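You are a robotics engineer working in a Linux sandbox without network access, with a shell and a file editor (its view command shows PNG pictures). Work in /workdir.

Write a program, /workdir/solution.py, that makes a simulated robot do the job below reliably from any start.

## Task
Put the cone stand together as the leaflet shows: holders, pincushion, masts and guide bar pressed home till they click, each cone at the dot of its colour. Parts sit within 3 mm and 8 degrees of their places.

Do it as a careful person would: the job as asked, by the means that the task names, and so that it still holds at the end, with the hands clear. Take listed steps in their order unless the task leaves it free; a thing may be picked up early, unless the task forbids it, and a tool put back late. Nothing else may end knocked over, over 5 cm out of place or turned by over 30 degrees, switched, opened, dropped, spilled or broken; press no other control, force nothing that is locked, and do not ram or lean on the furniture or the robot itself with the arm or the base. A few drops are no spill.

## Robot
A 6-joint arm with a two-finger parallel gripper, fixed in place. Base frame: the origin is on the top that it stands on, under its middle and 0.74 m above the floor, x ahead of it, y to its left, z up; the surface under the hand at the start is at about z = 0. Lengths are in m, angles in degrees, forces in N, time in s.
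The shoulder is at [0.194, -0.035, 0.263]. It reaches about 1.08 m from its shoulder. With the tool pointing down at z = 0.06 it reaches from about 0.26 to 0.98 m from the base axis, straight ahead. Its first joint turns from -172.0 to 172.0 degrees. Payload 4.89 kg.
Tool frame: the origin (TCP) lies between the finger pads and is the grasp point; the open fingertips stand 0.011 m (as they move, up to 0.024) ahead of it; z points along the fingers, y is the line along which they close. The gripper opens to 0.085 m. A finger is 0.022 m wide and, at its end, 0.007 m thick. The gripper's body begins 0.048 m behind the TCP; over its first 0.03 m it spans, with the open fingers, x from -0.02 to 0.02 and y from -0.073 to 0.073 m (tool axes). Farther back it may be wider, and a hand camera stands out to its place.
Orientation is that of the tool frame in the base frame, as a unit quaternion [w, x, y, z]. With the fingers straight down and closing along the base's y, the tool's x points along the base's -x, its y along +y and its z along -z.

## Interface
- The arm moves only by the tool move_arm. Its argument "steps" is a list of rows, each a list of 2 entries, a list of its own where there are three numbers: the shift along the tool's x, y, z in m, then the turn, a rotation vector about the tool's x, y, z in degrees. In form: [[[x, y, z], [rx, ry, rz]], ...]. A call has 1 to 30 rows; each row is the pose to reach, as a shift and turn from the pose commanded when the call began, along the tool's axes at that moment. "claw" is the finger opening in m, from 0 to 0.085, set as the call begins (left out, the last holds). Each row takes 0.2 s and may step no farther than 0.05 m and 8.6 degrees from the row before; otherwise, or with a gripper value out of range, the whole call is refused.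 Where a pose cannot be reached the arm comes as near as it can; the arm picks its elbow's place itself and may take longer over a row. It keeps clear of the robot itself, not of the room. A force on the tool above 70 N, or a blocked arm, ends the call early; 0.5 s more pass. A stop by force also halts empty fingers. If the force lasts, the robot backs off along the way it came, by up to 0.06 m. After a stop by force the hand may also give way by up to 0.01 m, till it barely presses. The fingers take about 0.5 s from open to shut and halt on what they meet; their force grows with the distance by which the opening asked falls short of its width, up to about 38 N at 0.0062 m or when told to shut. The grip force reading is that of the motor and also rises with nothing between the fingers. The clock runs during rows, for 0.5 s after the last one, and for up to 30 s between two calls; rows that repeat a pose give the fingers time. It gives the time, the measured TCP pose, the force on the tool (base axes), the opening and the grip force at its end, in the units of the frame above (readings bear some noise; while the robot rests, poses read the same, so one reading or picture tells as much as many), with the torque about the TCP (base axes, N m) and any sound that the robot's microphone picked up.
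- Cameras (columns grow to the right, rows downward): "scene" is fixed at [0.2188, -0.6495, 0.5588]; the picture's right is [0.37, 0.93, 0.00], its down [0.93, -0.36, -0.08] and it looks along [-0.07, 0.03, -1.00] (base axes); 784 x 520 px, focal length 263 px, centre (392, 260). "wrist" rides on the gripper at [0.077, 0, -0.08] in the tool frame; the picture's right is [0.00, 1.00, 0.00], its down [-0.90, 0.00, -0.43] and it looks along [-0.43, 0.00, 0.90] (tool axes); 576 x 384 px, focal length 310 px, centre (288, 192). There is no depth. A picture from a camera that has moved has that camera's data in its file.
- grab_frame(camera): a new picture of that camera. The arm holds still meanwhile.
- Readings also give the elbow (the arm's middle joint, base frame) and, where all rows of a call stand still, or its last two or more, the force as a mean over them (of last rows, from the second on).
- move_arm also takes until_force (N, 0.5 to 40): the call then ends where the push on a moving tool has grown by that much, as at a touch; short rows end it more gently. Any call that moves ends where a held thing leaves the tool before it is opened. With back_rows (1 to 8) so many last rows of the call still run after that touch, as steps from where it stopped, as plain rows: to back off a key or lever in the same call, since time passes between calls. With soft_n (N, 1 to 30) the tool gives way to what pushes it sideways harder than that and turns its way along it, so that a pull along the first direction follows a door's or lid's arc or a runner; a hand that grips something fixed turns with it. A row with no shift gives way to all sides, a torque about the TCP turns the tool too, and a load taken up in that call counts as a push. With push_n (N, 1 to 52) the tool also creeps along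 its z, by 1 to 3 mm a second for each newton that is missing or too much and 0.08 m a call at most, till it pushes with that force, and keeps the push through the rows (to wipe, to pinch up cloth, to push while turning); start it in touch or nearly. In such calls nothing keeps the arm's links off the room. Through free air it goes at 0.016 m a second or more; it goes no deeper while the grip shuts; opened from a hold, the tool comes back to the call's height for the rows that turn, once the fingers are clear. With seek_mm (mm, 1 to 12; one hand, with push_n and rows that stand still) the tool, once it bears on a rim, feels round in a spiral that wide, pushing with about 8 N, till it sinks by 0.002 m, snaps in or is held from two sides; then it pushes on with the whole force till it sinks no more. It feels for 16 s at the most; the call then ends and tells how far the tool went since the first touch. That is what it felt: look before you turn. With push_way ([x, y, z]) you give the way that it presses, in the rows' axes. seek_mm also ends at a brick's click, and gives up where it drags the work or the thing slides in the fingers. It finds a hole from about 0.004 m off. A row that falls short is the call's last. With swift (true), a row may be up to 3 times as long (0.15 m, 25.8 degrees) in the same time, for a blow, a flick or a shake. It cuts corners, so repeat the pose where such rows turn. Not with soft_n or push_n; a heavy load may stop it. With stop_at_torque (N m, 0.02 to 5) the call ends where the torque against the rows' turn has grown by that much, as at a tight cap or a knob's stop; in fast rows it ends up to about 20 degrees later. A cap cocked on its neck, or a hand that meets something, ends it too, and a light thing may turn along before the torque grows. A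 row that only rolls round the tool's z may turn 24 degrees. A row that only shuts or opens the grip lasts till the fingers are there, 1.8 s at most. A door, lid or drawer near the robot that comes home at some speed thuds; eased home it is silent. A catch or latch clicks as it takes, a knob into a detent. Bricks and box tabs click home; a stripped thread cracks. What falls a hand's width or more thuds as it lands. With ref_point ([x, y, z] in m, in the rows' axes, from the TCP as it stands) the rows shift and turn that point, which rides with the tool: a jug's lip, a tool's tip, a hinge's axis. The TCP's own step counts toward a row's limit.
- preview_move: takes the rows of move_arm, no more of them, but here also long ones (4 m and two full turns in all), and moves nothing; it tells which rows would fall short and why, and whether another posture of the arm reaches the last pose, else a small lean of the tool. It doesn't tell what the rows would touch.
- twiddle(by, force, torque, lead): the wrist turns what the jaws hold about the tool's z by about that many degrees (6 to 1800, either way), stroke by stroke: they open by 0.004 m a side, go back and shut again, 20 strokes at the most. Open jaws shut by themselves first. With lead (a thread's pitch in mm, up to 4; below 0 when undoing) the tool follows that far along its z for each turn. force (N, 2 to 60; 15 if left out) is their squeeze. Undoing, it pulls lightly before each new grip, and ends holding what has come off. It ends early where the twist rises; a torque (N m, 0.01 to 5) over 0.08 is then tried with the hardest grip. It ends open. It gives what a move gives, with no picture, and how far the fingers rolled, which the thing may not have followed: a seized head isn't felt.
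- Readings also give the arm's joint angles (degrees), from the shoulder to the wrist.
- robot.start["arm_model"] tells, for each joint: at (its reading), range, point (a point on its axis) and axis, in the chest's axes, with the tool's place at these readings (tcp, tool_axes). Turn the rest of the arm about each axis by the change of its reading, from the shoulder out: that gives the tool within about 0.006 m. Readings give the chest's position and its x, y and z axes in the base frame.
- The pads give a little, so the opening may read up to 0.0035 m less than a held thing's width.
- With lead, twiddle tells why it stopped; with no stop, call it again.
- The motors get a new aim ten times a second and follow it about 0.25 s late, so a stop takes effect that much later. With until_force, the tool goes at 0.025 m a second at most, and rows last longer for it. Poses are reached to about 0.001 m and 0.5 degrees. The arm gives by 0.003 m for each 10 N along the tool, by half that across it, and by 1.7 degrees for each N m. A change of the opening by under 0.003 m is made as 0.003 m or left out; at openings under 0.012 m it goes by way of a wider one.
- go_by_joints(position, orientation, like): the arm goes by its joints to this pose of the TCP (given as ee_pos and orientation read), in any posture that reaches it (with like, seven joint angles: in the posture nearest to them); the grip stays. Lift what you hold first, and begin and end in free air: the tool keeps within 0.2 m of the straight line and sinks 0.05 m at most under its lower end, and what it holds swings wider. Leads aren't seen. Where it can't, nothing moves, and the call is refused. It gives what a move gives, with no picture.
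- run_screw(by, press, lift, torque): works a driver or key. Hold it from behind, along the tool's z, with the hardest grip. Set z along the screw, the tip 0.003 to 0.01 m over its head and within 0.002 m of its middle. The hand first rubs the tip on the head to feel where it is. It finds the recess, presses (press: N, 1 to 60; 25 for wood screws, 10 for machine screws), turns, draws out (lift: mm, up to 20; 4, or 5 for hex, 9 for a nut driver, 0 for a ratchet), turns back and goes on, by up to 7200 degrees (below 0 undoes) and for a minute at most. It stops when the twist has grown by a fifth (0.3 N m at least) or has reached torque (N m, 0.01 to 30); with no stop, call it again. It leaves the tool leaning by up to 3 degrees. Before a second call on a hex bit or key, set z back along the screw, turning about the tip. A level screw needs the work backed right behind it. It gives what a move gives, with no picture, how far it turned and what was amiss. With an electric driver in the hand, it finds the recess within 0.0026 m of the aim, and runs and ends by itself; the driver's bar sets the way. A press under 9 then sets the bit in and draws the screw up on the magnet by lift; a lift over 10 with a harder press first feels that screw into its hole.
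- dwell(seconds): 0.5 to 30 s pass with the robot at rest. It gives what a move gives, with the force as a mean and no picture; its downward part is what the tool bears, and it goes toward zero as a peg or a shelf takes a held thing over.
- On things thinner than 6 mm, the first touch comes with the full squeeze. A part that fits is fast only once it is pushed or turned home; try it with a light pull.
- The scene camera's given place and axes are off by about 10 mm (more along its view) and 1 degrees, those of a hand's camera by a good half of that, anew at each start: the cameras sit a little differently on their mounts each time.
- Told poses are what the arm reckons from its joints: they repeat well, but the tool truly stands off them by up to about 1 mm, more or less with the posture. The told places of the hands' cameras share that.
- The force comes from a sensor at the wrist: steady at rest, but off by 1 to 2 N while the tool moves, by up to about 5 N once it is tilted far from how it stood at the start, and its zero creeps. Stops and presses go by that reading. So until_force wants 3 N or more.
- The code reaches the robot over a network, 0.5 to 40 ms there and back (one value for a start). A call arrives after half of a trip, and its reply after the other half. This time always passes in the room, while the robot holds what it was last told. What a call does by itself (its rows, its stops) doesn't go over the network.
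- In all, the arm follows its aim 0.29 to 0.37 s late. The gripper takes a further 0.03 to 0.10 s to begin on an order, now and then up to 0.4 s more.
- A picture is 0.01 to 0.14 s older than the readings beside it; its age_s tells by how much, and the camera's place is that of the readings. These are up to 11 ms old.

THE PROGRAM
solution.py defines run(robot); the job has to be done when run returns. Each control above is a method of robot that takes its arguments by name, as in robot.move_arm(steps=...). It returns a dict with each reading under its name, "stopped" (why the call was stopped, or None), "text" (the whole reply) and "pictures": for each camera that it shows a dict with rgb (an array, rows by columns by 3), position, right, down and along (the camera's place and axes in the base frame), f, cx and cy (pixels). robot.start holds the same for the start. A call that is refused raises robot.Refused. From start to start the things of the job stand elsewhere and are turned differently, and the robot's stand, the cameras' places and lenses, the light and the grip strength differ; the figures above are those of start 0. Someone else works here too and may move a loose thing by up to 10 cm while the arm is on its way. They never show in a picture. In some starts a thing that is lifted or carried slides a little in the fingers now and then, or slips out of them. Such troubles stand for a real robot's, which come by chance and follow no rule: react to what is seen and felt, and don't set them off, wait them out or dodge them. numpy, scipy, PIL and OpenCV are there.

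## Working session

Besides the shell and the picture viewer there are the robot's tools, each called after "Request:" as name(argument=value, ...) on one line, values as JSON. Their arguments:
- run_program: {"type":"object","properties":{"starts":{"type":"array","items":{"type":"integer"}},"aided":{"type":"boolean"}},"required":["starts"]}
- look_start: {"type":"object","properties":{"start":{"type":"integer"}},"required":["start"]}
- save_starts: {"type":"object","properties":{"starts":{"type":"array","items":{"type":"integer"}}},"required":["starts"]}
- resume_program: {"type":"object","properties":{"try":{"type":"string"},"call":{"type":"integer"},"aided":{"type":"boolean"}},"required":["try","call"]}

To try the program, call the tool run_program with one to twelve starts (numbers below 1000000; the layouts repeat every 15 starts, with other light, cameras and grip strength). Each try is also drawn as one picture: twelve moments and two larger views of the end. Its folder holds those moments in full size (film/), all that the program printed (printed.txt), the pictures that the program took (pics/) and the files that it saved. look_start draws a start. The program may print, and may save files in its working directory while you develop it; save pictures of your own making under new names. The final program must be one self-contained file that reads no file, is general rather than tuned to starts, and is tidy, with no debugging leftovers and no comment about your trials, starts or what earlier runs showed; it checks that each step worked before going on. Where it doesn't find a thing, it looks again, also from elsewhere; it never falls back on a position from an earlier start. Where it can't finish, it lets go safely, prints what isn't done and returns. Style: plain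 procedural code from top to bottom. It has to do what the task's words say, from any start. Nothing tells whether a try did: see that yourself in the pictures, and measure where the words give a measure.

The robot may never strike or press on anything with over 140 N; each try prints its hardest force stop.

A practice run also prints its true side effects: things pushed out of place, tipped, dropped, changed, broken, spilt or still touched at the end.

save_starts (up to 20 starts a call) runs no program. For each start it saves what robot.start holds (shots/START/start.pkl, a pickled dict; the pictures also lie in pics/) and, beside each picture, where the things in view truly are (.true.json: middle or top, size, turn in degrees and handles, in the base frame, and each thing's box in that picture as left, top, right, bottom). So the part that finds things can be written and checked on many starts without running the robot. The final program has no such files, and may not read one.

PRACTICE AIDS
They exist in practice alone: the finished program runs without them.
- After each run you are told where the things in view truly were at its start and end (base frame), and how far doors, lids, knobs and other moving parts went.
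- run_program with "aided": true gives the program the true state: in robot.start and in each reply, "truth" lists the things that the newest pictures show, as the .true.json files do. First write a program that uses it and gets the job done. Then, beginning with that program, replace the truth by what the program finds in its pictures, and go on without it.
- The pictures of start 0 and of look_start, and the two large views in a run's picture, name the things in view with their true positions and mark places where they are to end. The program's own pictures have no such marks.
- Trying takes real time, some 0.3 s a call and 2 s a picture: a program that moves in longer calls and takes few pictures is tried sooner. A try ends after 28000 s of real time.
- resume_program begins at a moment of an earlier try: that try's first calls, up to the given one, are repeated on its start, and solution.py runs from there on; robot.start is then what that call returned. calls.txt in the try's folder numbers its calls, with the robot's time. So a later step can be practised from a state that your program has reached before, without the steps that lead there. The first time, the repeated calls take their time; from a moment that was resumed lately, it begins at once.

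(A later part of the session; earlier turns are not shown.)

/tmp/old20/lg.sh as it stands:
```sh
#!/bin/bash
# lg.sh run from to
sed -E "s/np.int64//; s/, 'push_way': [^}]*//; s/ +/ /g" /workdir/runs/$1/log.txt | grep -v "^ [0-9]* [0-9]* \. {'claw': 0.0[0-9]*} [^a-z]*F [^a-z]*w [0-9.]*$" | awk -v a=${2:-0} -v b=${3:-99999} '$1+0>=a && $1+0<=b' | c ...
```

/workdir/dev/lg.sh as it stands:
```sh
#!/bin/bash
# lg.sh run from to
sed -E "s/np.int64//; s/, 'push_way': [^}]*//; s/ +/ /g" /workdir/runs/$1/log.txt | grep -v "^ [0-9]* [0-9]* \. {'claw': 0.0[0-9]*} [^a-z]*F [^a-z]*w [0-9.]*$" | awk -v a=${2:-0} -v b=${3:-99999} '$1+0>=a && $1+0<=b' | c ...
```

Request:
run_program(starts=[120,121,123,124,125,126,127,130,132,133,134,139], aided=true)

```text
start 120: the program ran to its end; ended at 935 s after 424 calls; force stops 0; side effects: none; picture: runs/045_start120/film.png
truly, at the start (base frame, m): cone stand base middle [0.221, -0.48, 0.042], turned -69.0 degrees; red overlock cone middle [0.161, -0.738, 0.058], turned 77.0 degrees; yellow overlock cone middle [0.202, -0.822, 0.058], turned 157.0 degrees; green overlock cone middle [0.049, -0.848, 0.022], turned 93.0 degrees; blue overlock cone middle [0.235, -0.717, 0.058], turned 180.0 degrees; cone holder middle [0.36, -0.831, 0.031], turned 180.0 degrees; cone holder middle [0.36, -0.699, 0.031], turned 180.0 degrees; cone holder middle [0.3, -0.857, 0.024], turned 61.0 degrees; cone holder middle [0.31, -0.746, 0.024], turned 80.0 degrees; green lower mast middle [0.247, -0.202, 0.055], turned 163.0 degrees; white upper mast middle [0.283, -0.087, 0.048], turned 163.0 degrees; thread guide bar middle [0.194, -0.122, 0.024], turned 73.0 degrees; pink pincushion middle [0.361, -0.174, 0.03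], turned 163.0 degrees; cone stand leaflet middle [-0.024, -0.456, 0.133], turned 90.0 degrees; vinyl record middle [-0.223, -1.14, 0.168], turned 180.0 degrees; vinyl record middle [-0.113, -1.14, 0.168], turned 180.0 degrees
truly, at the end (base frame, m): cone stand base middle [0.221, -0.48, 0.042], turned -69.0 degrees; red overlock cone middle [0.164, -0.391, 0.071], turned 65.0 degrees; yellow overlock cone middle [0.189, -0.455, 0.071], turned 153.0 degrees; green overlock cone middle [0.213, -0.52, 0.071], turned -71.0 degrees; blue overlock cone middle [0.238, -0.585, 0.071], turned 172.0 degrees; cone holder middle [0.237, -0.585, 0.044], turned 168.0 degrees; cone holder middle [0.213, -0.52, 0.044], turned 171.0 degrees; cone holder middle [0.189, -0.456, 0.044], turned -93.0 degrees; green lower mast middle [0.266, -0.463, 0.074], turned -69.0 degrees; white upper mast middle [0.266, -0.463, 0.152], turned -69.0 degrees; thread guide bar middle [0.266, -0.463, 0.198], turned 111.0 degrees; pink pincushion middle [0.298, -0.558, 0.044], turned 143.0 degrees; cone stand leaflet middle [-0.024, -0.456, 0.133], turned 90.0 degrees; cone board middle [0.26, -0.765, 0.005], turned 90.0 degrees; mast board middle [0.28, -0.149, 0.01], turned 73.0 degrees
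Trying again: the fingers missed the guide bar.
The cone stand is put together.
calls 424 robot time 934.8 cpu 106

start 121: the program ran to its end; ended at 1054 s after 481 calls; force stops 0; side effects: none; picture: runs/045_start121/film.png
truly, at the start (base frame, m): cone stand base middle [0.469, 0.228, 0.042], turned -128.0 degrees; red overlock cone middle [0.233, 0.39, 0.058], turned 90.0 degrees; yellow overlock cone middle [0.152, 0.312, 0.058], turned -16.0 degrees; green overlock cone middle [0.137, 0.39, 0.058], turned 90.0 degrees; blue overlock cone middle [0.265, 0.303, 0.058], turned -81.0 degrees; cone holder middle [0.056, 0.202, 0.018], turned -141.0 degrees; cone holder middle [0.281, 0.205, 0.024], turned 120.0 degrees; cone holder middle [0.013, 0.268, 0.015], turned 29.0 degrees; cone holder middle [0.174, 0.233, 0.024], turned 141.0 degrees; green lower mast middle [0.717, 0.319, 0.055], turned 95.0 degrees; white upper mast middle [0.837, 0.33, 0.048], turned 95.0 degrees; thread guide bar middle [0.77, 0.399, 0.024], turned 5.0 degrees; pink pincushion middle [0.736, 0.119, 0.021], turned -136.0 degrees; cone stand leaflet middle [0.407, 0.555, 0.133], turned -4.0 degrees; cone board middle [0.185, 0.29, 0.005], turned 0.0 degrees
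truly, at the end (base frame, m): cone stand base middle [0.47, 0.228, 0.042], turned -128.0 degrees; red overlock cone middle [0.516, 0.323, 0.071], turned 76.0 degrees; yellow overlock cone middle [0.474, 0.268, 0.071], turned -47.0 degrees; green overlock cone middle [0.432, 0.213, 0.071], turned -34.0 degrees; blue overlock cone middle [0.389, 0.159, 0.071], turned -72.0 degrees; cone holder middle [0.474, 0.268, 0.044], turned 3.0 degrees; cone holder middle [0.431, 0.214, 0.045], turned 71.0 degrees; green lower mast middle [0.508, 0.198, 0.074], turned 52.0 degrees; white upper mast middle [0.508, 0.198, 0.152], turned 52.0 degrees; thread guide bar middle [0.508, 0.198, 0.198], turned 52.0 degrees; pink pincushion middle [0.443, 0.122, 0.044], turned -140.0 degrees; cone stand leaflet middle [0.407, 0.555, 0.133], turned -4.0 degrees; cone board middle [0.185, 0.29, 0.005], turned 0.0 degrees; mast board middle [0.778, 0.31, 0.01], turned 5.0 degrees
The cone stand is put together.
calls 481 robot time 1054.3 cpu 109

start 123: the program ran to its end; ended at 896 s after 404 calls; force stops 0; side effects: none; picture: runs/045_start123/film.png
truly, at the start (base frame, m): cone stand base middle [0.334, -0.473, 0.042], turned 142.0 degrees; red overlock cone middle [0.16, -0.717, 0.058], turned 180.0 degrees; yellow overlock cone middle [0.198, -0.94, 0.022], turned -2.0 degrees; green overlock cone middle [0.145, -0.793, 0.058], turned -31.0 degrees; blue overlock cone middle [0.235, -0.717, 0.058], turned 180.0 degrees; cone holder middle [0.36, -0.831, 0.031], turned 180.0 degrees; cone holder middle [0.36, -0.699, 0.031], turned 180.0 degrees; cone holder middle [0.298, -0.831, 0.031], turned 180.0 degrees; cone holder middle [0.316, -0.757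, 0.024], turned -97.0 degrees; green lower mast middle [0.239, -0.23, 0.055], turned 179.0 degrees; white upper mast middle [0.241, -0.111, 0.048], turned 179.0 degrees; thread guide bar middle [0.165, -0.169, 0.024], turned 89.0 degrees; pink pincushion middle [0.427, -0.203, 0.021], turned 130.0 degrees; mast board middle [0.255, -0.171, 0.01], turned 89.0 degrees; cone stand leaflet middle [-0.016, -0.514, 0.133], turned 89.0 degrees
truly, at the end (base frame, m): cone stand base middle [0.334, -0.473, 0.042], turned 142.0 degrees; red overlock cone middle [0.43, -0.518, 0.071], turned -158.0 degrees; yellow overlock cone middle [0.375, -0.476, 0.071], turned 1.0 degrees; green overlock cone middle [0.32, -0.434, 0.071], turned -19.0 degrees; blue overlock cone middle [0.266, -0.392, 0.071], turned 147.0 degrees; cone holder middle [0.32, -0.434, 0.044], turned 180.0 degrees; cone holder middle [0.375, -0.476, 0.044], turned -164.0 degrees; green lower mast middle [0.305, -0.511, 0.074], turned 143.0 degrees; white upper mast middle [0.305, -0.511, 0.152], turned 143.0 degrees; thread guide bar middle [0.305, -0.511, 0.198], turned 142.0 degrees; pink pincushion middle [0.228, -0.447, 0.044], turned 110.0 degrees; mast board middle [0.255, -0.171, 0.01], turned 89.0 degrees; cone stand leaflet middle [-0.016, -0.514, 0.133], turned 89.0 degrees; cone board middle [0.26, -0.765, 0.005], turned 90.0 degrees
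The cone stand is put together.
calls 404 robot time 895.5 cpu 93

start 124: the program ran to its end; ended at 824 s after 384 calls; force stops 0; side effects: none; picture: runs/045_start124/film.png
truly, at the start (base frame, m): cone stand base middle [0.334, -0.475, 0.042], turned 10.0 degrees; red overlock cone middle [0.16, -0.717, 0.058], turned 180.0 degrees; yellow overlock cone middle [0.235, -0.813, 0.058], turned 180.0 degrees; green overlock cone middle [0.131, -0.828, 0.058], turned -61.0 degrees; blue overlock cone middle [0.229, -0.692, 0.058], turned 82.0 degrees; cone holder middle [0.352, -0.854, 0.024], turned -99.0 degrees; cone holder middle [0.349, -0.772, 0.024], turned 24.0 degrees; cone holder middle [0.298, -0.831, 0.031], turned 180.0 degrees; cone holder middle [0.298, -0.699, 0.031], turned -180.0 degrees; green lower mast middle [0.229, -0.241, 0.055], turned 176.0 degrees; white upper mast middle [0.237, -0.121, 0.048], turned 176.0 degrees; thread guide bar middle [0.158, -0.176, 0.024], turned 86.0 degrees; pink pincushion middle [0.431, -0.165, 0.021], turned -79.0 degrees; cone stand leaflet middle [-0.012, -0.522, 0.133], turned 89.0 degrees; cone board middle [0.26, -0.765, 0.005], turned 90.0 degrees
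truly, at the end (base frame, m): cone stand base middle [0.334, -0.475, 0.042], turned 10.0 degrees; red overlock cone middle [0.236, -0.516, 0.071], turned -176.0 degrees; yellow overlock cone middle [0.304, -0.503, 0.071], turned 161.0 degrees; green overlock cone middle [0.372, -0.491, 0.071], turned -37.0 degrees; blue overlock cone middle [0.439, -0.479, 0.071], turned 95.0 degrees; cone holder middle [0.304, -0.503, 0.044], turned -134.0 degrees; cone holder middle [0.372, -0.491, 0.044], turned -175.0 degrees; cone holder middle [0.44, -0.478, 0.044], turned -171.0 degrees; green lower mast middle [0.326, -0.428, 0.074], turned -170.0 degrees; white upper mast middle [0.326, -0.428, 0.152], turned -170.0 degrees; thread guide bar middle [0.326, -0.428, 0.198], turned 10.0 degrees; pink pincushion middle [0.425, -0.414, 0.044], turned -103.0 degrees; cone board middle [0.26, -0.765, 0.005], turned 90.0 degrees; cone stand leaflet middle [-0.012, -0.522, 0.133], turned 89.0 degrees
The cone stand is put together.
calls 384 robot time 824.3 cpu 81

start 125: the program ran to its end; ended at 1041 s after 465 calls; force stops 0; side effects: none; picture: runs/045_start125/film.png
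truly, at the start (base frame, m): cone stand base middle [0.305, -0.457, 0.042], turned 32.0 degrees; red overlock cone middle [0.16, -0.717, 0.058], turned -180.0 degrees; yellow overlock cone middle [0.235, -0.813, 0.058], turned -180.0 degrees; green overlock cone middle [0.053, -0.842, 0.022], turned -93.0 degrees; blue overlock cone middle [0.235, -0.717, 0.058], turned -180.0 degrees; cone holder middle [0.344, -0.762, 0.024], turned 100.0 degrees; cone holder middle [0.36, -0.699, 0.031], turned -180.0 degrees; cone holder middle [0.295, -0.85, 0.024], turned -116.0 degrees; cone holder middle [0.298, -0.699, 0.031], turned -180.0 degrees; green lower mast middle [0.255, -0.228, 0.055], turned -175.0 degrees; white upper mast middle [0.245, -0.108, 0.048], turned -175.0 degrees; thread guide bar middle [0.176, -0.174, 0.024], turned 95.0 degrees; pink pincushion middle [0.35, -0.159, 0.03], turned -175.0 degrees; mast board middle [0.265, -0.167, 0.01], turned 95.0 degrees; cone board middle [0.26, -0.765, 0.005], turned 90.0 degrees; cone stand leaflet middle [-0.017, -0.496, 0.133], turned 90.0 degrees
truly, at the end (base frame, m): cone stand base middle [0.305, -0.457, 0.042], turned 33.0 degrees; red overlock cone middle [0.23, -0.532, 0.071], turned -169.0 degrees; yellow overlock cone middle [0.287, -0.495, 0.071], turned -159.0 degrees; green overlock cone middle [0.346, -0.457, 0.071], turned -33.0 degrees; blue overlock cone middle [0.404, -0.42, 0.071], turned -161.0 degrees; cone holder middle [0.346, -0.457, 0.045], turned -123.0 degrees; cone holder middle [0.288, -0.494, 0.044], turned -171.0 degrees; green lower mast middle [0.279, -0.417, 0.074], turned -148.0 degrees; white upper mast middle [0.279, -0.417, 0.152], turned -148.0 degrees; thread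 guide bar middle [0.279, -0.417, 0.198], turned 33.0 degrees; pink pincushion middle [0.366, -0.366, 0.044], turned 162.0 degrees; cone stand leaflet middle [-0.017, -0.496, 0.133], turned 90.0 degrees; mast board middle [0.265, -0.167, 0.01], turned 95.0 degrees; cone board middle [0.26, -0.765, 0.005], turned 90.0 degrees
Trying again: the holder slipped out of the fingers.
Trying again: the green cone slipped out of the fingers.
The cone stand is put together.
calls 465 robot time 1041.0 cpu 106

start 126: the program ran to its end; ended at 1032 s after 472 calls; force stops 0; side effects: none; picture: runs/045_start126/film.png
truly, at the start (base frame, m): cone stand base middle [0.301, -0.475, 0.042], turned -148.0 degrees; red overlock cone middle [0.16, -0.717, 0.058], turned 180.0 degrees; yellow overlock cone middle [0.235, -0.813, 0.058], turned 180.0 degrees; green overlock cone middle [0.091, -0.918, 0.022], turned -12.0 degrees; blue overlock cone middle [0.235, -0.717, 0.058], turned 180.0 degrees; cone holder middle [0.355, -0.864, 0.024], turned 164.0 degrees; cone holder middle [0.351, -0.731, 0.024], turned 157.0 degrees; cone holder middle [0.298, -0.831, 0.031], turned 180.0 degrees; cone holder middle [0.298, -0.699, 0.031], turned 180.0 degrees; green lower mast middle [0.252, -0.25, 0.055], turned 176.0 degrees; white upper mast middle [0.26, -0.13, 0.048], turned 176.0 degrees; thread guide bar middle [0.182, -0.185, 0.024], turned 86.0 degrees; pink pincushion middle [0.497, -0.223, 0.02], turned 73.0 degrees; cone stand leaflet middle [-0.015, -0.48, 0.133], turned 90.0 degrees; mast board middle [0.271, -0.191, 0.01], turned 86.0 degrees
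truly, at the end (base frame, m): cone stand base middle [0.301, -0.475, 0.042], turned -148.0 degrees; red overlock cone middle [0.377, -0.401, 0.071], turned -144.0 degrees; yellow overlock cone middle [0.319, -0.438, 0.071], turned -159.0 degrees; green overlock cone middle [0.261, -0.475, 0.071], turned 72.0 degrees; blue overlock cone middle [0.202, -0.511, 0.071], turned 174.0 degrees; cone holder middle [0.378, -0.402, 0.044], turned -115.0 degrees; cone holder middle [0.319, -0.438, 0.044], turned -149.0 degrees; cone holder middle [0.261, -0.475, 0.044], turned 172.0 degrees; green lower mast middle [0.327, -0.516, 0.074], turned -148.0 degrees; white upper mast middle [0.327, -0.516, 0.152], turned -148.0 degrees; thread guide bar middle [0.327, -0.516, 0.198], turned 32.0 degrees; pink pincushion middle [0.24, -0.565, 0.044], turned -104.0 degrees; cone stand leaflet middle [-0.015, -0.48, 0.133], turned 90.0 degrees; mast board middle [0.271, -0.191, 0.01], turned 86.0 degrees; cone board middle [0.26, -0.765, 0.005], turned 90.0 degrees
The cone stand is put together.
calls 472 robot time 1031.6 cpu 112

start 127: the program ran to its end; ended at 1182 s after 502 calls; force stops 0; side effects: none; picture: runs/045_start127/film.png
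truly, at the start (base frame, m): cone stand base middle [0.338, -0.508, 0.042], turned 29.0 degrees; red overlock cone middle [0.16, -0.717, 0.058], turned -180.0 degrees; yellow overlock cone middle [0.266, -0.846, 0.058], turned -95.0 degrees; green overlock cone middle [0.183, -0.864, 0.058], turned 157.0 degrees; blue overlock cone middle [0.235, -0.717, 0.058], turned -180.0 degrees; cone holder middle [0.354, -0.75, 0.024], turned 158.0 degrees; cone holder middle [0.391, -0.677, 0.024], turned -42.0 degrees; cone holder middle [0.349, -0.888, 0.019], turned -27.0 degrees; cone holder middle [0.298, -0.699, 0.031], turned -180.0 degrees; green lower mast middle [0.277, -0.231, 0.055], turned -164.0 degrees; white upper mast middle [0.245, -0.115, 0.048], turned -164.0 degrees; thread guide bar middle [0.189, -0.193, 0.024], turned 106.0 degrees; pink pincushion middle [0.427, -0.146, 0.02], turned 30.0 degrees; mast board middle [0.276, -0.169, 0.01], turned 106.0 degrees; cone stand leaflet middle [-0.012, -0.499, 0.133], turned 88.0 degrees
truly, at the end (base frame, m): cone stand base middle [0.338, -0.508, 0.042], turned 29.0 degrees; red overlock cone middle [0.258, -0.578, 0.071], turned -170.0 degrees; yellow overlock cone middle [0.318, -0.544, 0.071], turned -64.0 degrees; green overlock cone middle [0.379, -0.511, 0.071], turned 179.0 degrees; blue overlock cone middle [0.439, -0.478, 0.071], turned -156.0 degrees; cone holder middle [0.318, -0.544, 0.044], turned -141.0 degrees; cone holder middle [0.379, -0.511, 0.044], turned -84.0 degrees; green lower mast middle [0.315, -0.466, 0.074], turned -151.0 degrees; white upper mast middle [0.315, -0.466, 0.152], turned -151.0 degrees; thread guide bar middle [0.315, -0.466, 0.198], turned 29.0 degrees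; pink pincushion middle [0.404, -0.421, 0.044], turned -24.0 degrees; cone board middle [0.26, -0.765, 0.005], turned 90.0 degrees; cone stand leaflet middle [-0.012, -0.499, 0.133], turned 88.0 degrees; mast board middle [0.276, -0.169, 0.01], turned 106.0 degrees
Trying again: the guide bar slipped out of the fingers.
Trying again: the guide bar does not go into its seat.
Trying again: the guide bar is not where it was.
The cone stand is put together.
calls 502 robot time 1182.2 cpu 143

start 130: the program ran to its end; ended at 862 s after 393 calls; force stops 0; side effects: none; picture: runs/045_start130/film.png
truly, at the start (base frame, m): cone stand base middle [0.303, -0.422, 0.042], turned -6.0 degrees; red overlock cone middle [0.16, -0.717, 0.058], turned 180.0 degrees; yellow overlock cone middle [0.235, -0.813, 0.058], turned 180.0 degrees; green overlock cone middle [0.077, -0.923, 0.021], turned -66.0 degrees; blue overlock cone middle [0.235, -0.717, 0.058], turned 180.0 degrees; cone holder middle [0.36, -0.831, 0.031], turned 180.0 degrees; cone holder middle [0.36, -0.699, 0.031], turned 180.0 degrees; cone holder middle [0.293, -0.887, 0.019], turned -82.0 degrees; cone holder middle [0.298, -0.699, 0.031], turned 180.0 degrees; green lower mast middle [0.245, -0.255, 0.055], turned -180.0 degrees; white upper mast middle [0.245, -0.135, 0.048], turned -180.0 degrees; thread guide bar middle [0.17, -0.195, 0.024], turned 90.0 degrees; pink pincushion middle [0.345, -0.195, 0.03], turned -180.0 degrees; mast board middle [0.26, -0.195, 0.01], turned 90.0 degrees
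truly, at the end (base frame, m): cone stand base middle [0.303, -0.422, 0.042], turned -6.0 degrees; red overlock cone middle [0.197, -0.434, 0.071], turned -178.0 degrees; yellow overlock cone middle [0.267, -0.44, 0.071], turned -162.0 degrees; green overlock cone middle [0.335, -0.448, 0.071], turned -153.0 degrees; blue overlock cone middle [0.404, -0.455, 0.071], turned -156.0 degrees; green lower mast middle [0.308, -0.374, 0.074], turned 174.0 degrees; white upper mast middle [0.308, -0.374, 0.152], turned 174.0 degrees; thread guide bar middle [0.308, -0.374, 0.198], turned 174.0 degrees; pink pincushion middle [0.407, -0.389, 0.044], turned -163.0 degrees; mast board middle [0.26, -0.195, 0.01], turned 90.0 degrees
The cone stand is put together.
calls 393 robot time 861.8 cpu 81

start 132: the program ran to its end; ended at 861 s after 394 calls; force stops 0; side effects: none; picture: runs/045_start132/film.png
truly, at the start (base frame, m): cone stand base middle [0.276, -0.473, 0.042], turned 85.0 degrees; red overlock cone middle [0.158, -0.686, 0.058], turned 81.0 degrees; yellow overlock cone middle [0.235, -0.813, 0.058], turned -180.0 degrees; green overlock cone middle [0.162, -0.832, 0.058], turned -65.0 degrees; blue overlock cone middle [0.235, -0.696, 0.058], turned -168.0 degrees; cone holder middle [0.36, -0.831, 0.031], turned -180.0 degrees; cone holder middle [0.372, -0.675, 0.024], turned 92.0 degrees; cone holder middle [0.3, -0.857, 0.024], turned 31.0 degrees; cone holder middle [0.314, -0.752, 0.024], turned 62.0 degrees; green lower mast middle [0.232, -0.225, 0.055], turned -180.0 degrees; white upper mast middle [0.231, -0.105, 0.048], turned -180.0 degrees; thread guide bar middle [0.157, -0.165, 0.024], turned 90.0 degrees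; pink pincushion middle [0.425, -0.176, 0.021], turned 93.0 degrees; mast board middle [0.247, -0.165, 0.01], turned 90.0 degrees
truly, at the end (base frame, m): cone stand base middle [0.275, -0.472, 0.042], turned 85.0 degrees; red overlock cone middle [0.287, -0.577, 0.071], turned 102.0 degrees; yellow overlock cone middle [0.294, -0.509, 0.071], turned 159.0 degrees; green overlock cone middle [0.3, -0.44, 0.071], turned -48.0 degrees; blue overlock cone middle [0.307, -0.371, 0.071], turned -174.0 degrees; cone holder middle [0.294, -0.509, 0.044], turned -179.0 degrees; cone holder middle [0.3, -0.44, 0.044], turned 174.0 degrees; green lower mast middle [0.227, -0.468, 0.074], turned -95.0 degrees; white upper mast middle [0.227, -0.468, 0.152], turned -96.0 degrees; thread guide bar middle [0.227, -0.468, 0.198], turned 85.0 degrees; pink pincushion middle [0.24, -0.369, 0.044], turned 64.0 degrees; cone stand leaflet middle [-0.015, -0.48, 0.133], turned 90.0 degrees; cone board middle [0.26, -0.765, 0.005], turned 90.0 degrees; mast board middle [0.247, -0.165, 0.01], turned 90.0 degrees
The cone stand is put together.
calls 394 robot time 861.0 cpu 91

start 133: the program ran to its end; ended at 1273 s after 573 calls; force stops 0; side effects: cs yellow on the floor; picture: runs/045_start133/film.png
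truly, at the start (base frame, m): cone stand base middle [0.34, -0.44, 0.042], turned 170.0 degrees; red overlock cone middle [0.16, -0.717, 0.058], turned 180.0 degrees; yellow overlock cone middle [0.224, -0.947, 0.022], turned -153.0 degrees; green overlock cone middle [0.145, -0.835, 0.058], turned 140.0 degrees; blue overlock cone middle [0.235, -0.717, 0.058], turned 180.0 degrees; cone holder middle [0.36, -0.831, 0.031], turned 180.0 degrees; cone holder middle [0.361, -0.668, 0.024], turned -150.0 degrees; cone holder middle [0.282, -0.959, 0.015], turned 69.0 degrees; cone holder middle [0.325, -0.753, 0.024], turned -4.0 degrees; green lower mast middle [0.245, -0.254, 0.055], turned 180.0 degrees; white upper mast middle [0.245, -0.134, 0.048], turned 180.0 degrees; thread guide bar middle [0.17, -0.194, 0.024], turned 90.0 degrees; pink pincushion middle [0.432, -0.223, 0.021], turned -145.0 degrees; mast board middle [0.26, -0.194, 0.01], turned 90.0 degrees
truly, at the end (base frame, m): cone stand base middle [0.34, -0.44, 0.042], turned 171.0 degrees; red overlock cone middle [0.446, -0.436, 0.071], turned -150.0 degrees; green overlock cone middle [0.31, -0.414, 0.071], turned 158.0 degrees; blue overlock cone middle [0.241, -0.402, 0.071], turned 173.0 degrees; cone holder middle [0.377, -0.424, 0.044], turned -145.0 degrees; green lower mast middle [0.245, -0.254, 0.055], turned 180.0 degrees; white upper mast middle [0.245, -0.134, 0.048], turned 180.0 degrees; thread guide bar middle [0.17, -0.194, 0.024], turned 90.0 degrees; pink pincushion middle [0.234, -0.467, 0.044], turned -175.0 degrees
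Trying again: the yellow cone slipped out of the fingers.
Trying again: the yellow cone slipped out of the fingers.
Trying again: the yellow cone cannot be found.
Trying again: the yellow cone cannot be found.
Not done: yellow cone, lower mast, upper mast, guide bar.
calls 573 robot time 1272.7 cpu 117

start 134: the program ran to its end; ended at 1082 s after 486 calls; force stops 0; side effects: none; picture: runs/045_start134/film.png
truly, at the start (base frame, m): cone stand base middle [0.312, -0.474, 0.042], turned 175.0 degrees; red overlock cone middle [0.16, -0.717, 0.058], turned 180.0 degrees; yellow overlock cone middle [0.235, -0.813, 0.058], turned 180.0 degrees; green overlock cone middle [0.062, -0.814, 0.022], turned -90.0 degrees; blue overlock cone middle [0.164, -0.596, 0.022], turned -164.0 degrees; cone holder middle [0.36, -0.831, 0.031], turned 180.0 degrees; cone holder middle [0.369, -0.674, 0.024], turned -146.0 degrees; cone holder middle [0.31, -0.823, 0.024], turned -1.0 degrees; cone holder middle [0.273, -0.74, 0.024], turned -154.0 degrees; green lower mast middle [0.257, -0.226, 0.055], turned -177.0 degrees; white upper mast middle [0.251, -0.106, 0.048], turned -177.0 degrees; thread guide bar middle [0.179, -0.17, 0.024], turned 93.0 degrees; pink pincushion middle [0.47, -0.145, 0.021], turned 114.0 degrees; mast board middle [0.269, -0.166, 0.01], turned 93.0 degrees
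truly, at the end (base frame, m): cone stand base middle [0.313, -0.473, 0.042], turned 176.0 degrees; red overlock cone middle [0.418, -0.459, 0.071], turned -166.0 degrees; yellow overlock cone middle [0.349, -0.454, 0.071], turned -131.0 degrees; green overlock cone middle [0.28, -0.448, 0.071], turned 25.0 degrees; blue overlock cone middle [0.211, -0.444, 0.071], turned 24.0 degrees; cone holder middle [0.211, -0.444, 0.044], turned -116.0 degrees; green lower mast middle [0.31, -0.521, 0.074], turned 177.0 degrees; white upper mast middle [0.31, -0.521, 0.152], turned 176.0 degrees; thread guide bar middle [0.31, -0.521, 0.198], turned -4.0 degrees; pink pincushion middle [0.21, -0.51, 0.044], turned -69.0 degrees; cone stand leaflet middle [-0.013, -0.502, 0.133], turned 92.0 degrees
The cone stand is put together.
calls 486 robot time 1081.8 cpu 110

start 139: the program ran to its end; ended at 971 s after 444 calls; force stops 0; side effects: none; picture: runs/045_start139/film.png
truly, at the start (base frame, m): cone stand base middle [0.334, -0.475, 0.042], turned 10.0 degrees; red overlock cone middle [0.16, -0.717, 0.058], turned 180.0 degrees; yellow overlock cone middle [0.235, -0.813, 0.058], turned 180.0 degrees; green overlock cone middle [0.131, -0.828, 0.058], turned -61.0 degrees; blue overlock cone middle [0.229, -0.692, 0.058], turned 82.0 degrees; cone holder middle [0.352, -0.854, 0.024], turned -99.0 degrees; cone holder middle [0.349, -0.772, 0.024], turned 24.0 degrees; cone holder middle [0.298, -0.831, 0.031], turned 180.0 degrees; cone holder middle [0.298, -0.699, 0.031], turned -180.0 degrees; green lower mast middle [0.229, -0.241, 0.055], turned 176.0 degrees; white upper mast middle [0.237, -0.121, 0.048], turned 176.0 degrees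; thread guide bar middle [0.158, -0.176, 0.024], turned 86.0 degrees; pink pincushion middle [0.431, -0.165, 0.021], turned -79.0 degrees; mast board middle [0.248, -0.182, 0.01], turned 86.0 degrees
truly, at the end (base frame, m): cone stand base middle [0.334, -0.475, 0.042], turned 10.0 degrees; red overlock cone middle [0.236, -0.516, 0.071], turned 176.0 degrees; yellow overlock cone middle [0.304, -0.504, 0.071], turned -166.0 degrees; green overlock cone middle [0.372, -0.491, 0.071], turned -24.0 degrees; blue overlock cone middle [0.44, -0.479, 0.071], turned 78.0 degrees; green lower mast middle [0.325, -0.428, 0.074], turned -170.0 degrees; white upper mast middle [0.325, -0.428, 0.152], turned -170.0 degrees; thread guide bar middle [0.325, -0.428, 0.198], turned 10.0 degrees; pink pincushion middle [0.425, -0.414, 0.044], turned -108.0 degrees; cone board middle [0.26, -0.765, 0.005], turned 90.0 degrees; cone stand leaflet middle [-0.012, -0.522, 0.133], turned 89.0 degrees; mast board middle [0.248, -0.182, 0.01], turned 86.0 degrees
Trying again: something is in the way where the holder was to be left.
Trying again: the pincushion slipped out of the fingers.
The cone stand is put together.
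calls 444 robot time 971.4 cpu 103
```

```bash
cd /workdir/dev; for r in 133 139 120 127; do echo == $r; grep -n TROUBLE ../runs/045_start$r/log.txt | cut -c1-120; done; ./lg.sh 045_start133 0 9999 200 | grep -A42 "==== yellow" | head -70
```

```text
== 133
264: 372   844        TROUBLE in line_up the yellow cone slipped out of the fingers
292: 416   939        TROUBLE in line_up the yellow cone slipped out of the fingers
303: 472  1060      TROUBLE in study the yellow cone cannot be found
313: 529  1176      TROUBLE in study the yellow cone cannot be found
320: 572  1270      TROUBLE in study the yellow cone cannot be found
== 139
125: 183   441      TROUBLE in put_down something is in the way where the holder was to be left
181: 253   592        TROUBLE in line_up the pincushion slipped out of the fingers
== 120
284: 389   857      TROUBLE in take the fingers missed the guide bar
== 127
271: 363   811        TROUBLE in line_up the guide bar slipped out of the fingers
303: 414   929      TROUBLE in put_in the guide bar does not go into its seat
306: 414   929      TROUBLE in put_down the guide bar cannot be left anywhere as it is held
308: 414   929      TROUBLE in put_down the guide bar cannot be left anywhere as it is held
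320: 436   995      TROUBLE in take the guide bar is not where it was
 320 722 advance ==== yellow cone (failures 0)
 326 738 study -> yellow cone at [ 0.224 -0.947 0.021] tilt 95 err [ 0.1 0.3 -1. ] tilt 95.2/96
 326 738 take yellow cone tool tilt 15 at [-9. 0. 45.] open 0.066 gap 25.5 excess 0 q [-88. 76. 32. 123. 92. 7.]
 330 752 . {'until_force': 6.0} [ 0.2257 -0.937 0.0321] F [-0.5 0.9 0.3] w 0.066
 333 756 put_down yellow cone
 336 768 check_grip shift [ 0.2 0.3 -0.3] turn [0.3 0.4 0.1] support 0.72 at [ 0.529 -0.251 0.06 ] tilt 96 err [0.7 0.4 0.1] tilt 96.0/96
 338 772 . {'until_force': 4.0} [ 0.5295 -0.2404 0.0322] F [0. 0.3 1.3] w 0.0468 stopped in row 10: touch
 340 775 put_down -> at [ 0.53 -0.25 0.021] tilt 96
 340 775 advance ==== yellow cone (failures 0)
 345 782 study -> yellow cone at [ 0.53 -0.25 0.022] tilt 95 err [ 0. 0.9 -0.5] tilt 95.2/96
 345 782 take yellow cone tool tilt 55 at [-6. 0. 50.] open 0.063 gap 15.8 excess 0 q [-56. 50. 89. 88. 63. 21.]
 349 802 . {'until_force': 6.0} [ 0.5301 -0.2679 0.0267] F [ 1.3 -1.4 1.9] w 0.0632
 352 806 put_down yellow cone
 355 814 check_grip shift [0.5 0.2 0.1] turn [-0.1 -0.4 0. ] support 0.57 at [ 0.53 -0.25 0.089] tilt 1 err [ 0.1 -0.1 -1.1] tilt 0.9/0
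 357 819 . {'until_force': 4.0} [ 0.5304 -0.2569 0.0664] F [ 0.5 -0.9 1.2] w 0.044 stopped in row 10: touch
 359 822 put_down -> at [ 0.53 -0.25 0.048] tilt 0
 359 822 advance ==== yellow cone (failures 0)
 364 830 study -> yellow cone at [ 0.53 -0.25 0.049] tilt 0 err [ 0.4 0.8 -0.3] tilt 0.0/0
 364 830 take yellow cone tool tilt 0 at [ 0. 0. 48.] open 0.063 gap 58.2 excess 0 q [-43. 28. 119. 147. 90. -77.]
 368 838 . {'until_force': 6.0} [ 0.531 -0.2501 0.0693] F [-0.2 0.2 0.6] w 0.0632
 371 842 put_in yellow cone
 372 844 . {} [ 0.5307 -0.2505 0.198 ] F [0.1 0.2 0. ] w 0.0 stopped in row 8: the held thing left the tool
 372 844 TROUBLE in line_up the yellow cone slipped out of the fingers
 372 844 recover 
 372 844 survey (array([ 0.5307, -0.2505, 0. ]), 0.16, 4)
 379 860 base_stayed -> True at [ 0.34 -0.441 0.042] tilt 0 err [ 0.2 -0.6 -0.1] tilt 0.0/0 yaw -0.6 xy [ 340.1597 -440.5565]
 384 870 study -> yellow cone at [ 0.581 -0.304 0.021] tilt 95 err [ 0.4 0.7 -0.7] tilt 95.1/96
 384 870 advance ==== yellow cone (failures 0)
 388 876 study -> yellow cone at [ 0.581 -0.304 0.021] tilt 95 err [ 0.5 0.7 -0.5] tilt 95.2/96
 388 876 take yellow cone tool tilt 38 at [-5. 0. 55.] open 0.063 gap 5.9 excess 0 q [-48. 53. 74. 91. 78. -9.]
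 392 890 . {'until_force': 6.0} [ 0.591 -0.3197 0.0335] F [ 1.3 -1.2 1.2] w 0.0629
 395 894 put_down yellow cone
 399 906 check_grip shift [0.2 0.1 0.2] turn [-0.1 -0.6 0.1] support 0.48 at [ 0.53 -0.17 0.089] tilt 1 err [ 1.1 0.2 -0. ] tilt 0.7/0
 401 911 . {'until_force': 4.0} [ 0.5236 -0.1817 0.0662] F [ 0.6 -1.1 3. ] w 0.0437 stopped in row 10: touch
 403 914 put_down -> at [ 0.53 -0.17 0.049] tilt 0
 403 914 advance ==== yellow cone (failures 0)
 408 923 study -> yellow cone at [ 0.53 -0.17 0.049] tilt 0 err [-0. 0.8 -0.2] tilt 0.0/0
 408 923 take yellow cone tool tilt 0 at [ 0. 0. 48.] open 0.063 gap 58.0 excess 0 q [-35. 25. 124. 149. 90. -54.]
 412 930 . {'until_force': 6.0} [ 0.5299 -0.1703 0.0693] F [0.4 0.3 0.8] w 0.0632
 415 934 put_in yellow cone
 416 939 . {} [ 0.4005 -0.3844 0.2008] F [-0.2 0.3 0.3] w 0.0 heard: thud stopped in row 18: the held thing left the tool
 416 939 TROUBLE in line_up the yellow cone slipped out of the fingers
 416 939 recover 
 416 939 survey (array([ 0.4005, -0.3844, 0. ]), 0.16, 4)
 417 942 . {} [ 0.3882 -0.3203 0.2805] F [ 0.1 -0.3 -0.2] w 0.0 heard: thud, thud
 423 952 base_stayed -> True at [ 0.34 -0.44 0.042] tilt 0 err [-0. -0.1 -0.1] tilt 0.0/0 yaw -0.6 xy [ 339.9555 -440.1082]
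 423 952 survey (array([ 0.4005, -0.3844, 0. ]), 0.3, 4)
 432 974 base_stayed -> True at [ 0.34 -0.44 0.042] tilt 0 err [ 0.3 -0.3 -0.1] tilt 0.0/0 yaw -0.6 xy [ 340.2664 -440.3075]
 432 974 survey (None, 1.3, 10)
 452 1020 base_stayed -> True at [ 0.34 -0.44 0.042] tilt 0 err [ 0.3 -0.3 -0.1] tilt 0.0/0 yaw -0.6 xy [ 340.2664 -440.3075]
 452 1020 survey (None, 1.3, 10)
 472 1060 base_stayed -> True at [ 0.34 -0.44 0.042] tilt 0 err [ 0.3 -0.3 -0.1] tilt 0.0/0 yaw -0.6 xy [ 340.2664 -440.3075]
 472 1060 TROUBLE in study the yellow cone cannot be found
 472 1060 advance ==== yellow cone (failures 2)
 472 1060 survey (array([ 0.4005, -0.3844, 0. ]), 0.16, 4)
 479 1078 base_stayed -> True at [ 0.34 -0.44 0.042] tilt 0 err [ 0.2 -0.2 -0.1] tilt 0.0/0 yaw -0.6 xy [ 340.2083 -440.1916]
 479 1078 survey (array([ 0.4005, -0.3844, 0. ]), 0.3, 4)
 487 1091 base_stayed -> True at [ 0.34 -0.44 0.042] tilt 0 err [ 0.3 -0.4 -0.1] tilt 0.0/0 yaw -0.6 xy [ 340.2913 -440.4077]
 487 1091 survey (None, 1.3, 10)
 507 1130 base_stayed -> True at [ 0.34 -0.44 0.042] tilt 0 err [ 0.3 -0.4 -0.1] tilt 0.0/0 yaw -0.6 xy [ 340.2913 -440.4077]
 507 1130 survey (None, 1.3, 10)
 529 1176 base_stayed -> True at [ 0.34 -0.44 0.042] tilt 0 err [ 0.2 -0.4 -0.1] tilt 0.0/0 yaw -0.6 xy [ 340.2158 -440.4163]
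 529 1176 TROUBLE in study the yellow cone cannot be found
 529 1176 recover 
 529 1176 advance ==== yellow cone (failures 5)
 529 1176 survey (None, 1.3, 10)
 550 1220 base_stayed -> True at [ 0.34 -0.441 0.042] tilt 0 err [ 0.3 -0.7 -0.1] tilt 0.0/0 yaw -0.6 xy [ 340.2745 -440.7468]
 550 1220 survey (None, 1.3, 10)
 572 1270 base_stayed -> True at [ 0.341 -0.441 0.042] tilt 0 err [ 0.5 -0.9 -0.1] tilt 0.0/0 yaw -0.6 xy [ 340.5118 -440.8965]
 572 1270 TROUBLE in study the yellow cone cannot be found
```

View /workdir/runs/045_start133/film.png

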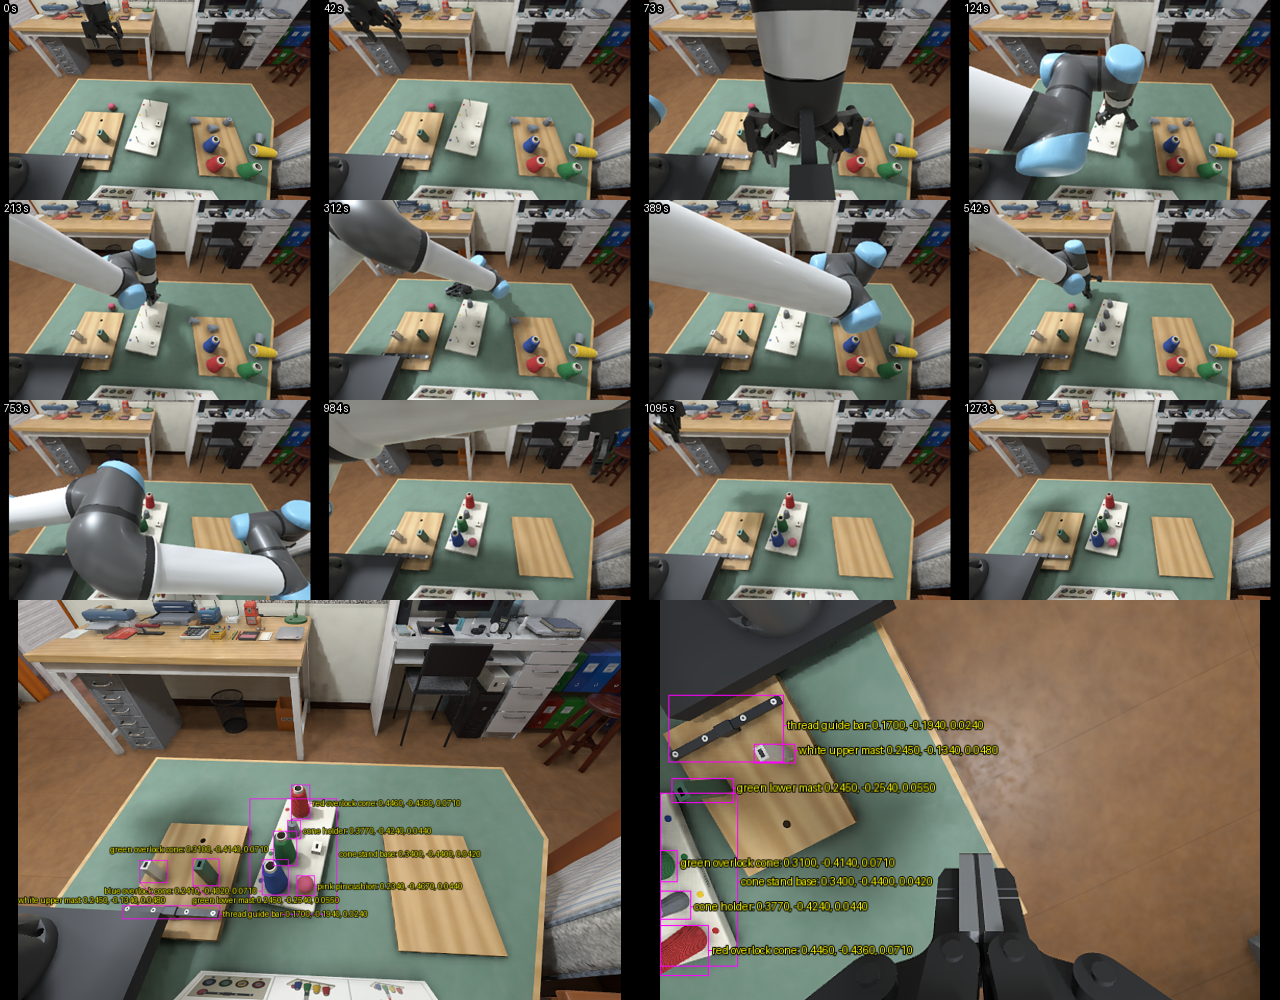

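```bash
cd /workdir/dev; ./lg.sh 045_start139 150 215 200; echo; ./lg.sh 045_start120 372 424 200
```

```text
 150 370 put_in holder
 152 377 check_grip shift [-0.5 -0. -0.2] turn [ 0.1 0.1 -0. ] support 0.56 at [ 0.304 -0.503 0.133] tilt 0 err [-0.4 0.6 -0.4] tilt 0.2/0
 152 377 base_stayed -> True at [ 0.334 -0.475 0.042] tilt 0 err [-0.2 -0.2 -0. ] tilt 0.0/0 yaw 0.2 xy [ 333.7852 -475.2366]
 153 379 line_up -> home [ 0.3036 -0.5035 0.057 ] tilt 0
 154 382 . {'until_force': 4.0} [ 0.3041 -0.5031 0.0833] F [-0.4 0.8 1.6] w 0.0324 stopped in row 12: touch
 155 383 . {'push_n': 10.0} [ 0.3039 -0.5033 0.0816] F [-0.6 2. 7.7] w 0.0324
 156 384 . {'push_n': 17.0} [ 0.3042 -0.5031 0.0757] F [-0.2 3.4 8.3] w 0.0324
 157 385 . {'push_n': 17.0} [ 0.3041 -0.5032 0.0741] F [-1.2 5.5 16.3] w 0.0324
 158 387 . {'push_n': 24.0} [ 0.3039 -0.5033 0.0663] F [-0.3 2.8 9.9] w 0.0324
 159 388 . {'push_n': 24.0} [ 0.3041 -0.5032 0.0584] F [2.2 2.3 9.9] w 0.0324
 160 389 . {'push_n': 24.0} [ 0.304 -0.5033 0.0561] F [ 1.3 6.1 23.2] w 0.0324 heard: snap
 162 393 put_in -> done
 162 393 advance ==== holder (failures 0)
 168 407 study -> holder at [ 0.348 -0.769 0.023] tilt 99 err [ 0.1 -0.5 0.5] tilt 98.9/99
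 168 407 take holder tool tilt 19 at [-5. 0. 21.] open 0.049 gap 15.6 excess 0 q [-73. 62. 59. 123. 109. 83.]
 172 420 . {'until_force': 6.0} [ 0.3526 -0.7671 0.0392] F [-0.1 0.7 1.5] w 0.0488
 175 424 put_down holder
 179 435 check_grip shift [1.1 0.2 4.5] turn [ -0.1 -15.1 0.4] support 0.61 at [ 0.53 -0.265 0.065] tilt 29 err [ 0.2 0.7 -0. ] tilt 29.2/28
 181 439 . {'until_force': 4.0} [ 0.5303 -0.2923 0.0391] F [-0.6 0.6 2. ] w 0.0328 stopped in row 4: touch
 182 440 . {'until_force': 6.0} [ 0.5311 -0.2921 0.0395] F [0.5 0.4 4. ] w 0.0328 stopped in row 3: touch
 183 441 TROUBLE in put_down something is in the way where the holder was to be left
 183 441 recover 
 183 441 put_down holder
 186 454 check_grip shift [ 0. 0.1 -0.1] turn [-0.1 0.7 0.4] support 0.60 at [ 0.549 -0.15 0.055] tilt 97 err [-0.8 0.2 -0.6] tilt 97.4/97
 188 458 . {'until_force': 4.0} [ 0.5501 -0.1497 0.0365] F [ 0.2 -0.1 1.5] w 0.0328 stopped in row 10: touch
 190 462 put_down -> at [ 0.55 -0.15 0.014] tilt 98
 190 462 advance ==== holder (failures 1)
 195 469 study -> holder at [ 0.551 -0.15 0.015] tilt 99 err [-0. -0.5 0.2] tilt 99.2/99
 195 469 take holder tool tilt 29 at [-5. 0. 20.] open 0.049 gap 14.0 excess 0 q [ -44. 35. 113. 128. 68. -135.]
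 199 486 . {'until_force': 6.0} [ 0.5514 -0.1593 0.0302] F [-0.1 -0.3 0.5] w 0.0492
 202 489 put_down holder
 205 498 check_grip shift [-0.3 -0.2 0.7] turn [-0.3 0.4 -0.2] support 0.51 at [ 0.55 -0.15 0.065] tilt 14 err [ 0.2 -0.3 -0.5] tilt 13.6/14
 207 503 . {'until_force': 4.0} [ 0.5506 -0.1651 0.036 ] F [-0.5 -0.1 1.4] w 0.0324 stopped in row 10: touch
 209 506 put_down -> at [ 0.55 -0.15 0.025] tilt 14
 209 506 advance ==== holder (failures 1)
 215 518 study -> holder at [ 0.551 -0.158 0.021] tilt 0 err [-0.2 -0.1 -0.7] tilt 0.0/0
 215 518 take holder tool tilt 0 at [ 0. 0. 12.] open 0.049 gap 27.1 excess 0 q [-33. 31. 122. 153. 90. -62.]

 372 819 . {'push_n': 10.0} [ 0.2652 -0.459 0.1882] F [-1.1 2.3 11.7] w 0.0148
 373 820 . {'push_n': 17.0} [ 0.2651 -0.459 0.1881] F [-1.2 3.1 16.5] w 0.0148
 374 821 . {'push_n': 24.0} [ 0.265 -0.4589 0.1869] F [-1.1 5. 21.8] w 0.0148 heard: snap
 376 825 put_in -> done
 376 825 advance ==== guide bar (failures 0)
 381 835 study -> guide bar at [ 0.194 -0.122 0.024] tilt 0 err [-0.2 0.2 -0.2] tilt 0.0/0 yaw -0.5
 381 835 take guide bar tool tilt 30 at [69. 2. 12.] open 0.024 gap 10.7 excess 0 q [-46. 9. 155. 137. 104. 65.]
 385 851 . {'until_force': 6.0} [ 0.2245 -0.0593 0.0522] F [ 0. -0.7 1.6] w 0.0236
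 389 857 TROUBLE in take the fingers missed the guide bar
 389 857 recover 
 389 857 advance ==== guide bar (failures 1)
 394 865 study -> guide bar at [ 0.191 -0.121 0.023] tilt 0 err [ 0.1 0.1 -0.7] tilt 0.0/0 yaw -0.0
 394 865 take guide bar tool tilt 30 at [92. 0. 10.] open 0.024 gap 4.0 excess 0 q [-94. 14. 144. 129. 89. 1.]
 399 881 . {'until_force': 6.0} [ 0.1801 -0.225 0.0499] F [ 1.9 -0.2 0.8] w 0.0236
 402 885 put_in guide bar
 404 891 check_grip shift [ 0.2 0.4 -0.3] turn [ 0.5 -1. 0.7] support 0.63 at [ 0.266 -0.465 0.237] tilt 1 err [-0.1 -0.8 -0.7] tilt 1.3/1 yaw 0.0
 404 891 base_stayed -> True at [ 0.221 -0.48 0.042] tilt 0 err [ 0.2 -0.1 0. ] tilt 0.0/0 yaw -0.5 xy [ 221.1725 -480.0682]
 405 892 line_up -> home [ 0.3028 -0.5615 0.2223] tilt 31
 406 896 . {'until_force': 4.0} [ 0.3033 -0.5621 0.2243] F [ 1.7 -0.1 2.5] w 0.014 stopped in row 15: touch
 407 896 check_grip shift [ 0. 0.1 -0. ] turn [ 0.1 -0. 0.1] support 0.63 at [ 0.266 -0.464 0.2 ] tilt 0 err [ 0.3 0. -0.9] tilt 0.2/2 yaw -0.3
 410 899 in_place -> guide bar True support 0.63 at [ 0.266 -0.463 0.198] tilt 0 err [ 0.1 -0.2 -1.5] tilt 0.0/0 yaw -0.5
 410 899 press guide bar
 413 907 . {'until_force': 4.0} [ 0.2659 -0.4638 0.2404] F [0.5 0. 1.4] w 0.0 stopped in row 15: touch
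 414 908 . {'push_n': 10.0} [ 0.266 -0.4641 0.2402] F [0.2 1.2 9.7] w 0.0
 415 909 . {'push_n': 17.0} [ 0.2662 -0.464 0.239 ] F [ 0. 3.7 15.1] w 0.0 heard: snap
 416 911 put_in -> done
 416 911 check_base 
 423 932 base_stayed -> True at [ 0.222 -0.48 0.042] tilt 0 err [ 0.6 -0.1 0. ] tilt 0.0/0 yaw -0.4 xy [ 221.5771 -480.0796]
 423 932 in_place -> red cone True support 0.54 at [ 0.165 -0.391 0.071] tilt 0 err [0.5 0. 0. ] tilt 0.0/0
 423 932 in_place -> yellow cone True support 0.54 at [ 0.189 -0.456 0.071] tilt 0 err [-0.2 -0.5 0. ] tilt 0.0/0
 423 932 in_place -> green cone True support 0.62 at [ 0.213 -0.52 0.071] tilt 0 err [ 0.1 -0.1 0. ] tilt 0.0/0
 423 932 in_place -> blue cone True support 0.66 at [ 0.237 -0.585 0.071] tilt 0 err [-0.5 0.3 0. ] tilt 0.0/0
 423 932 all_there -> True
```

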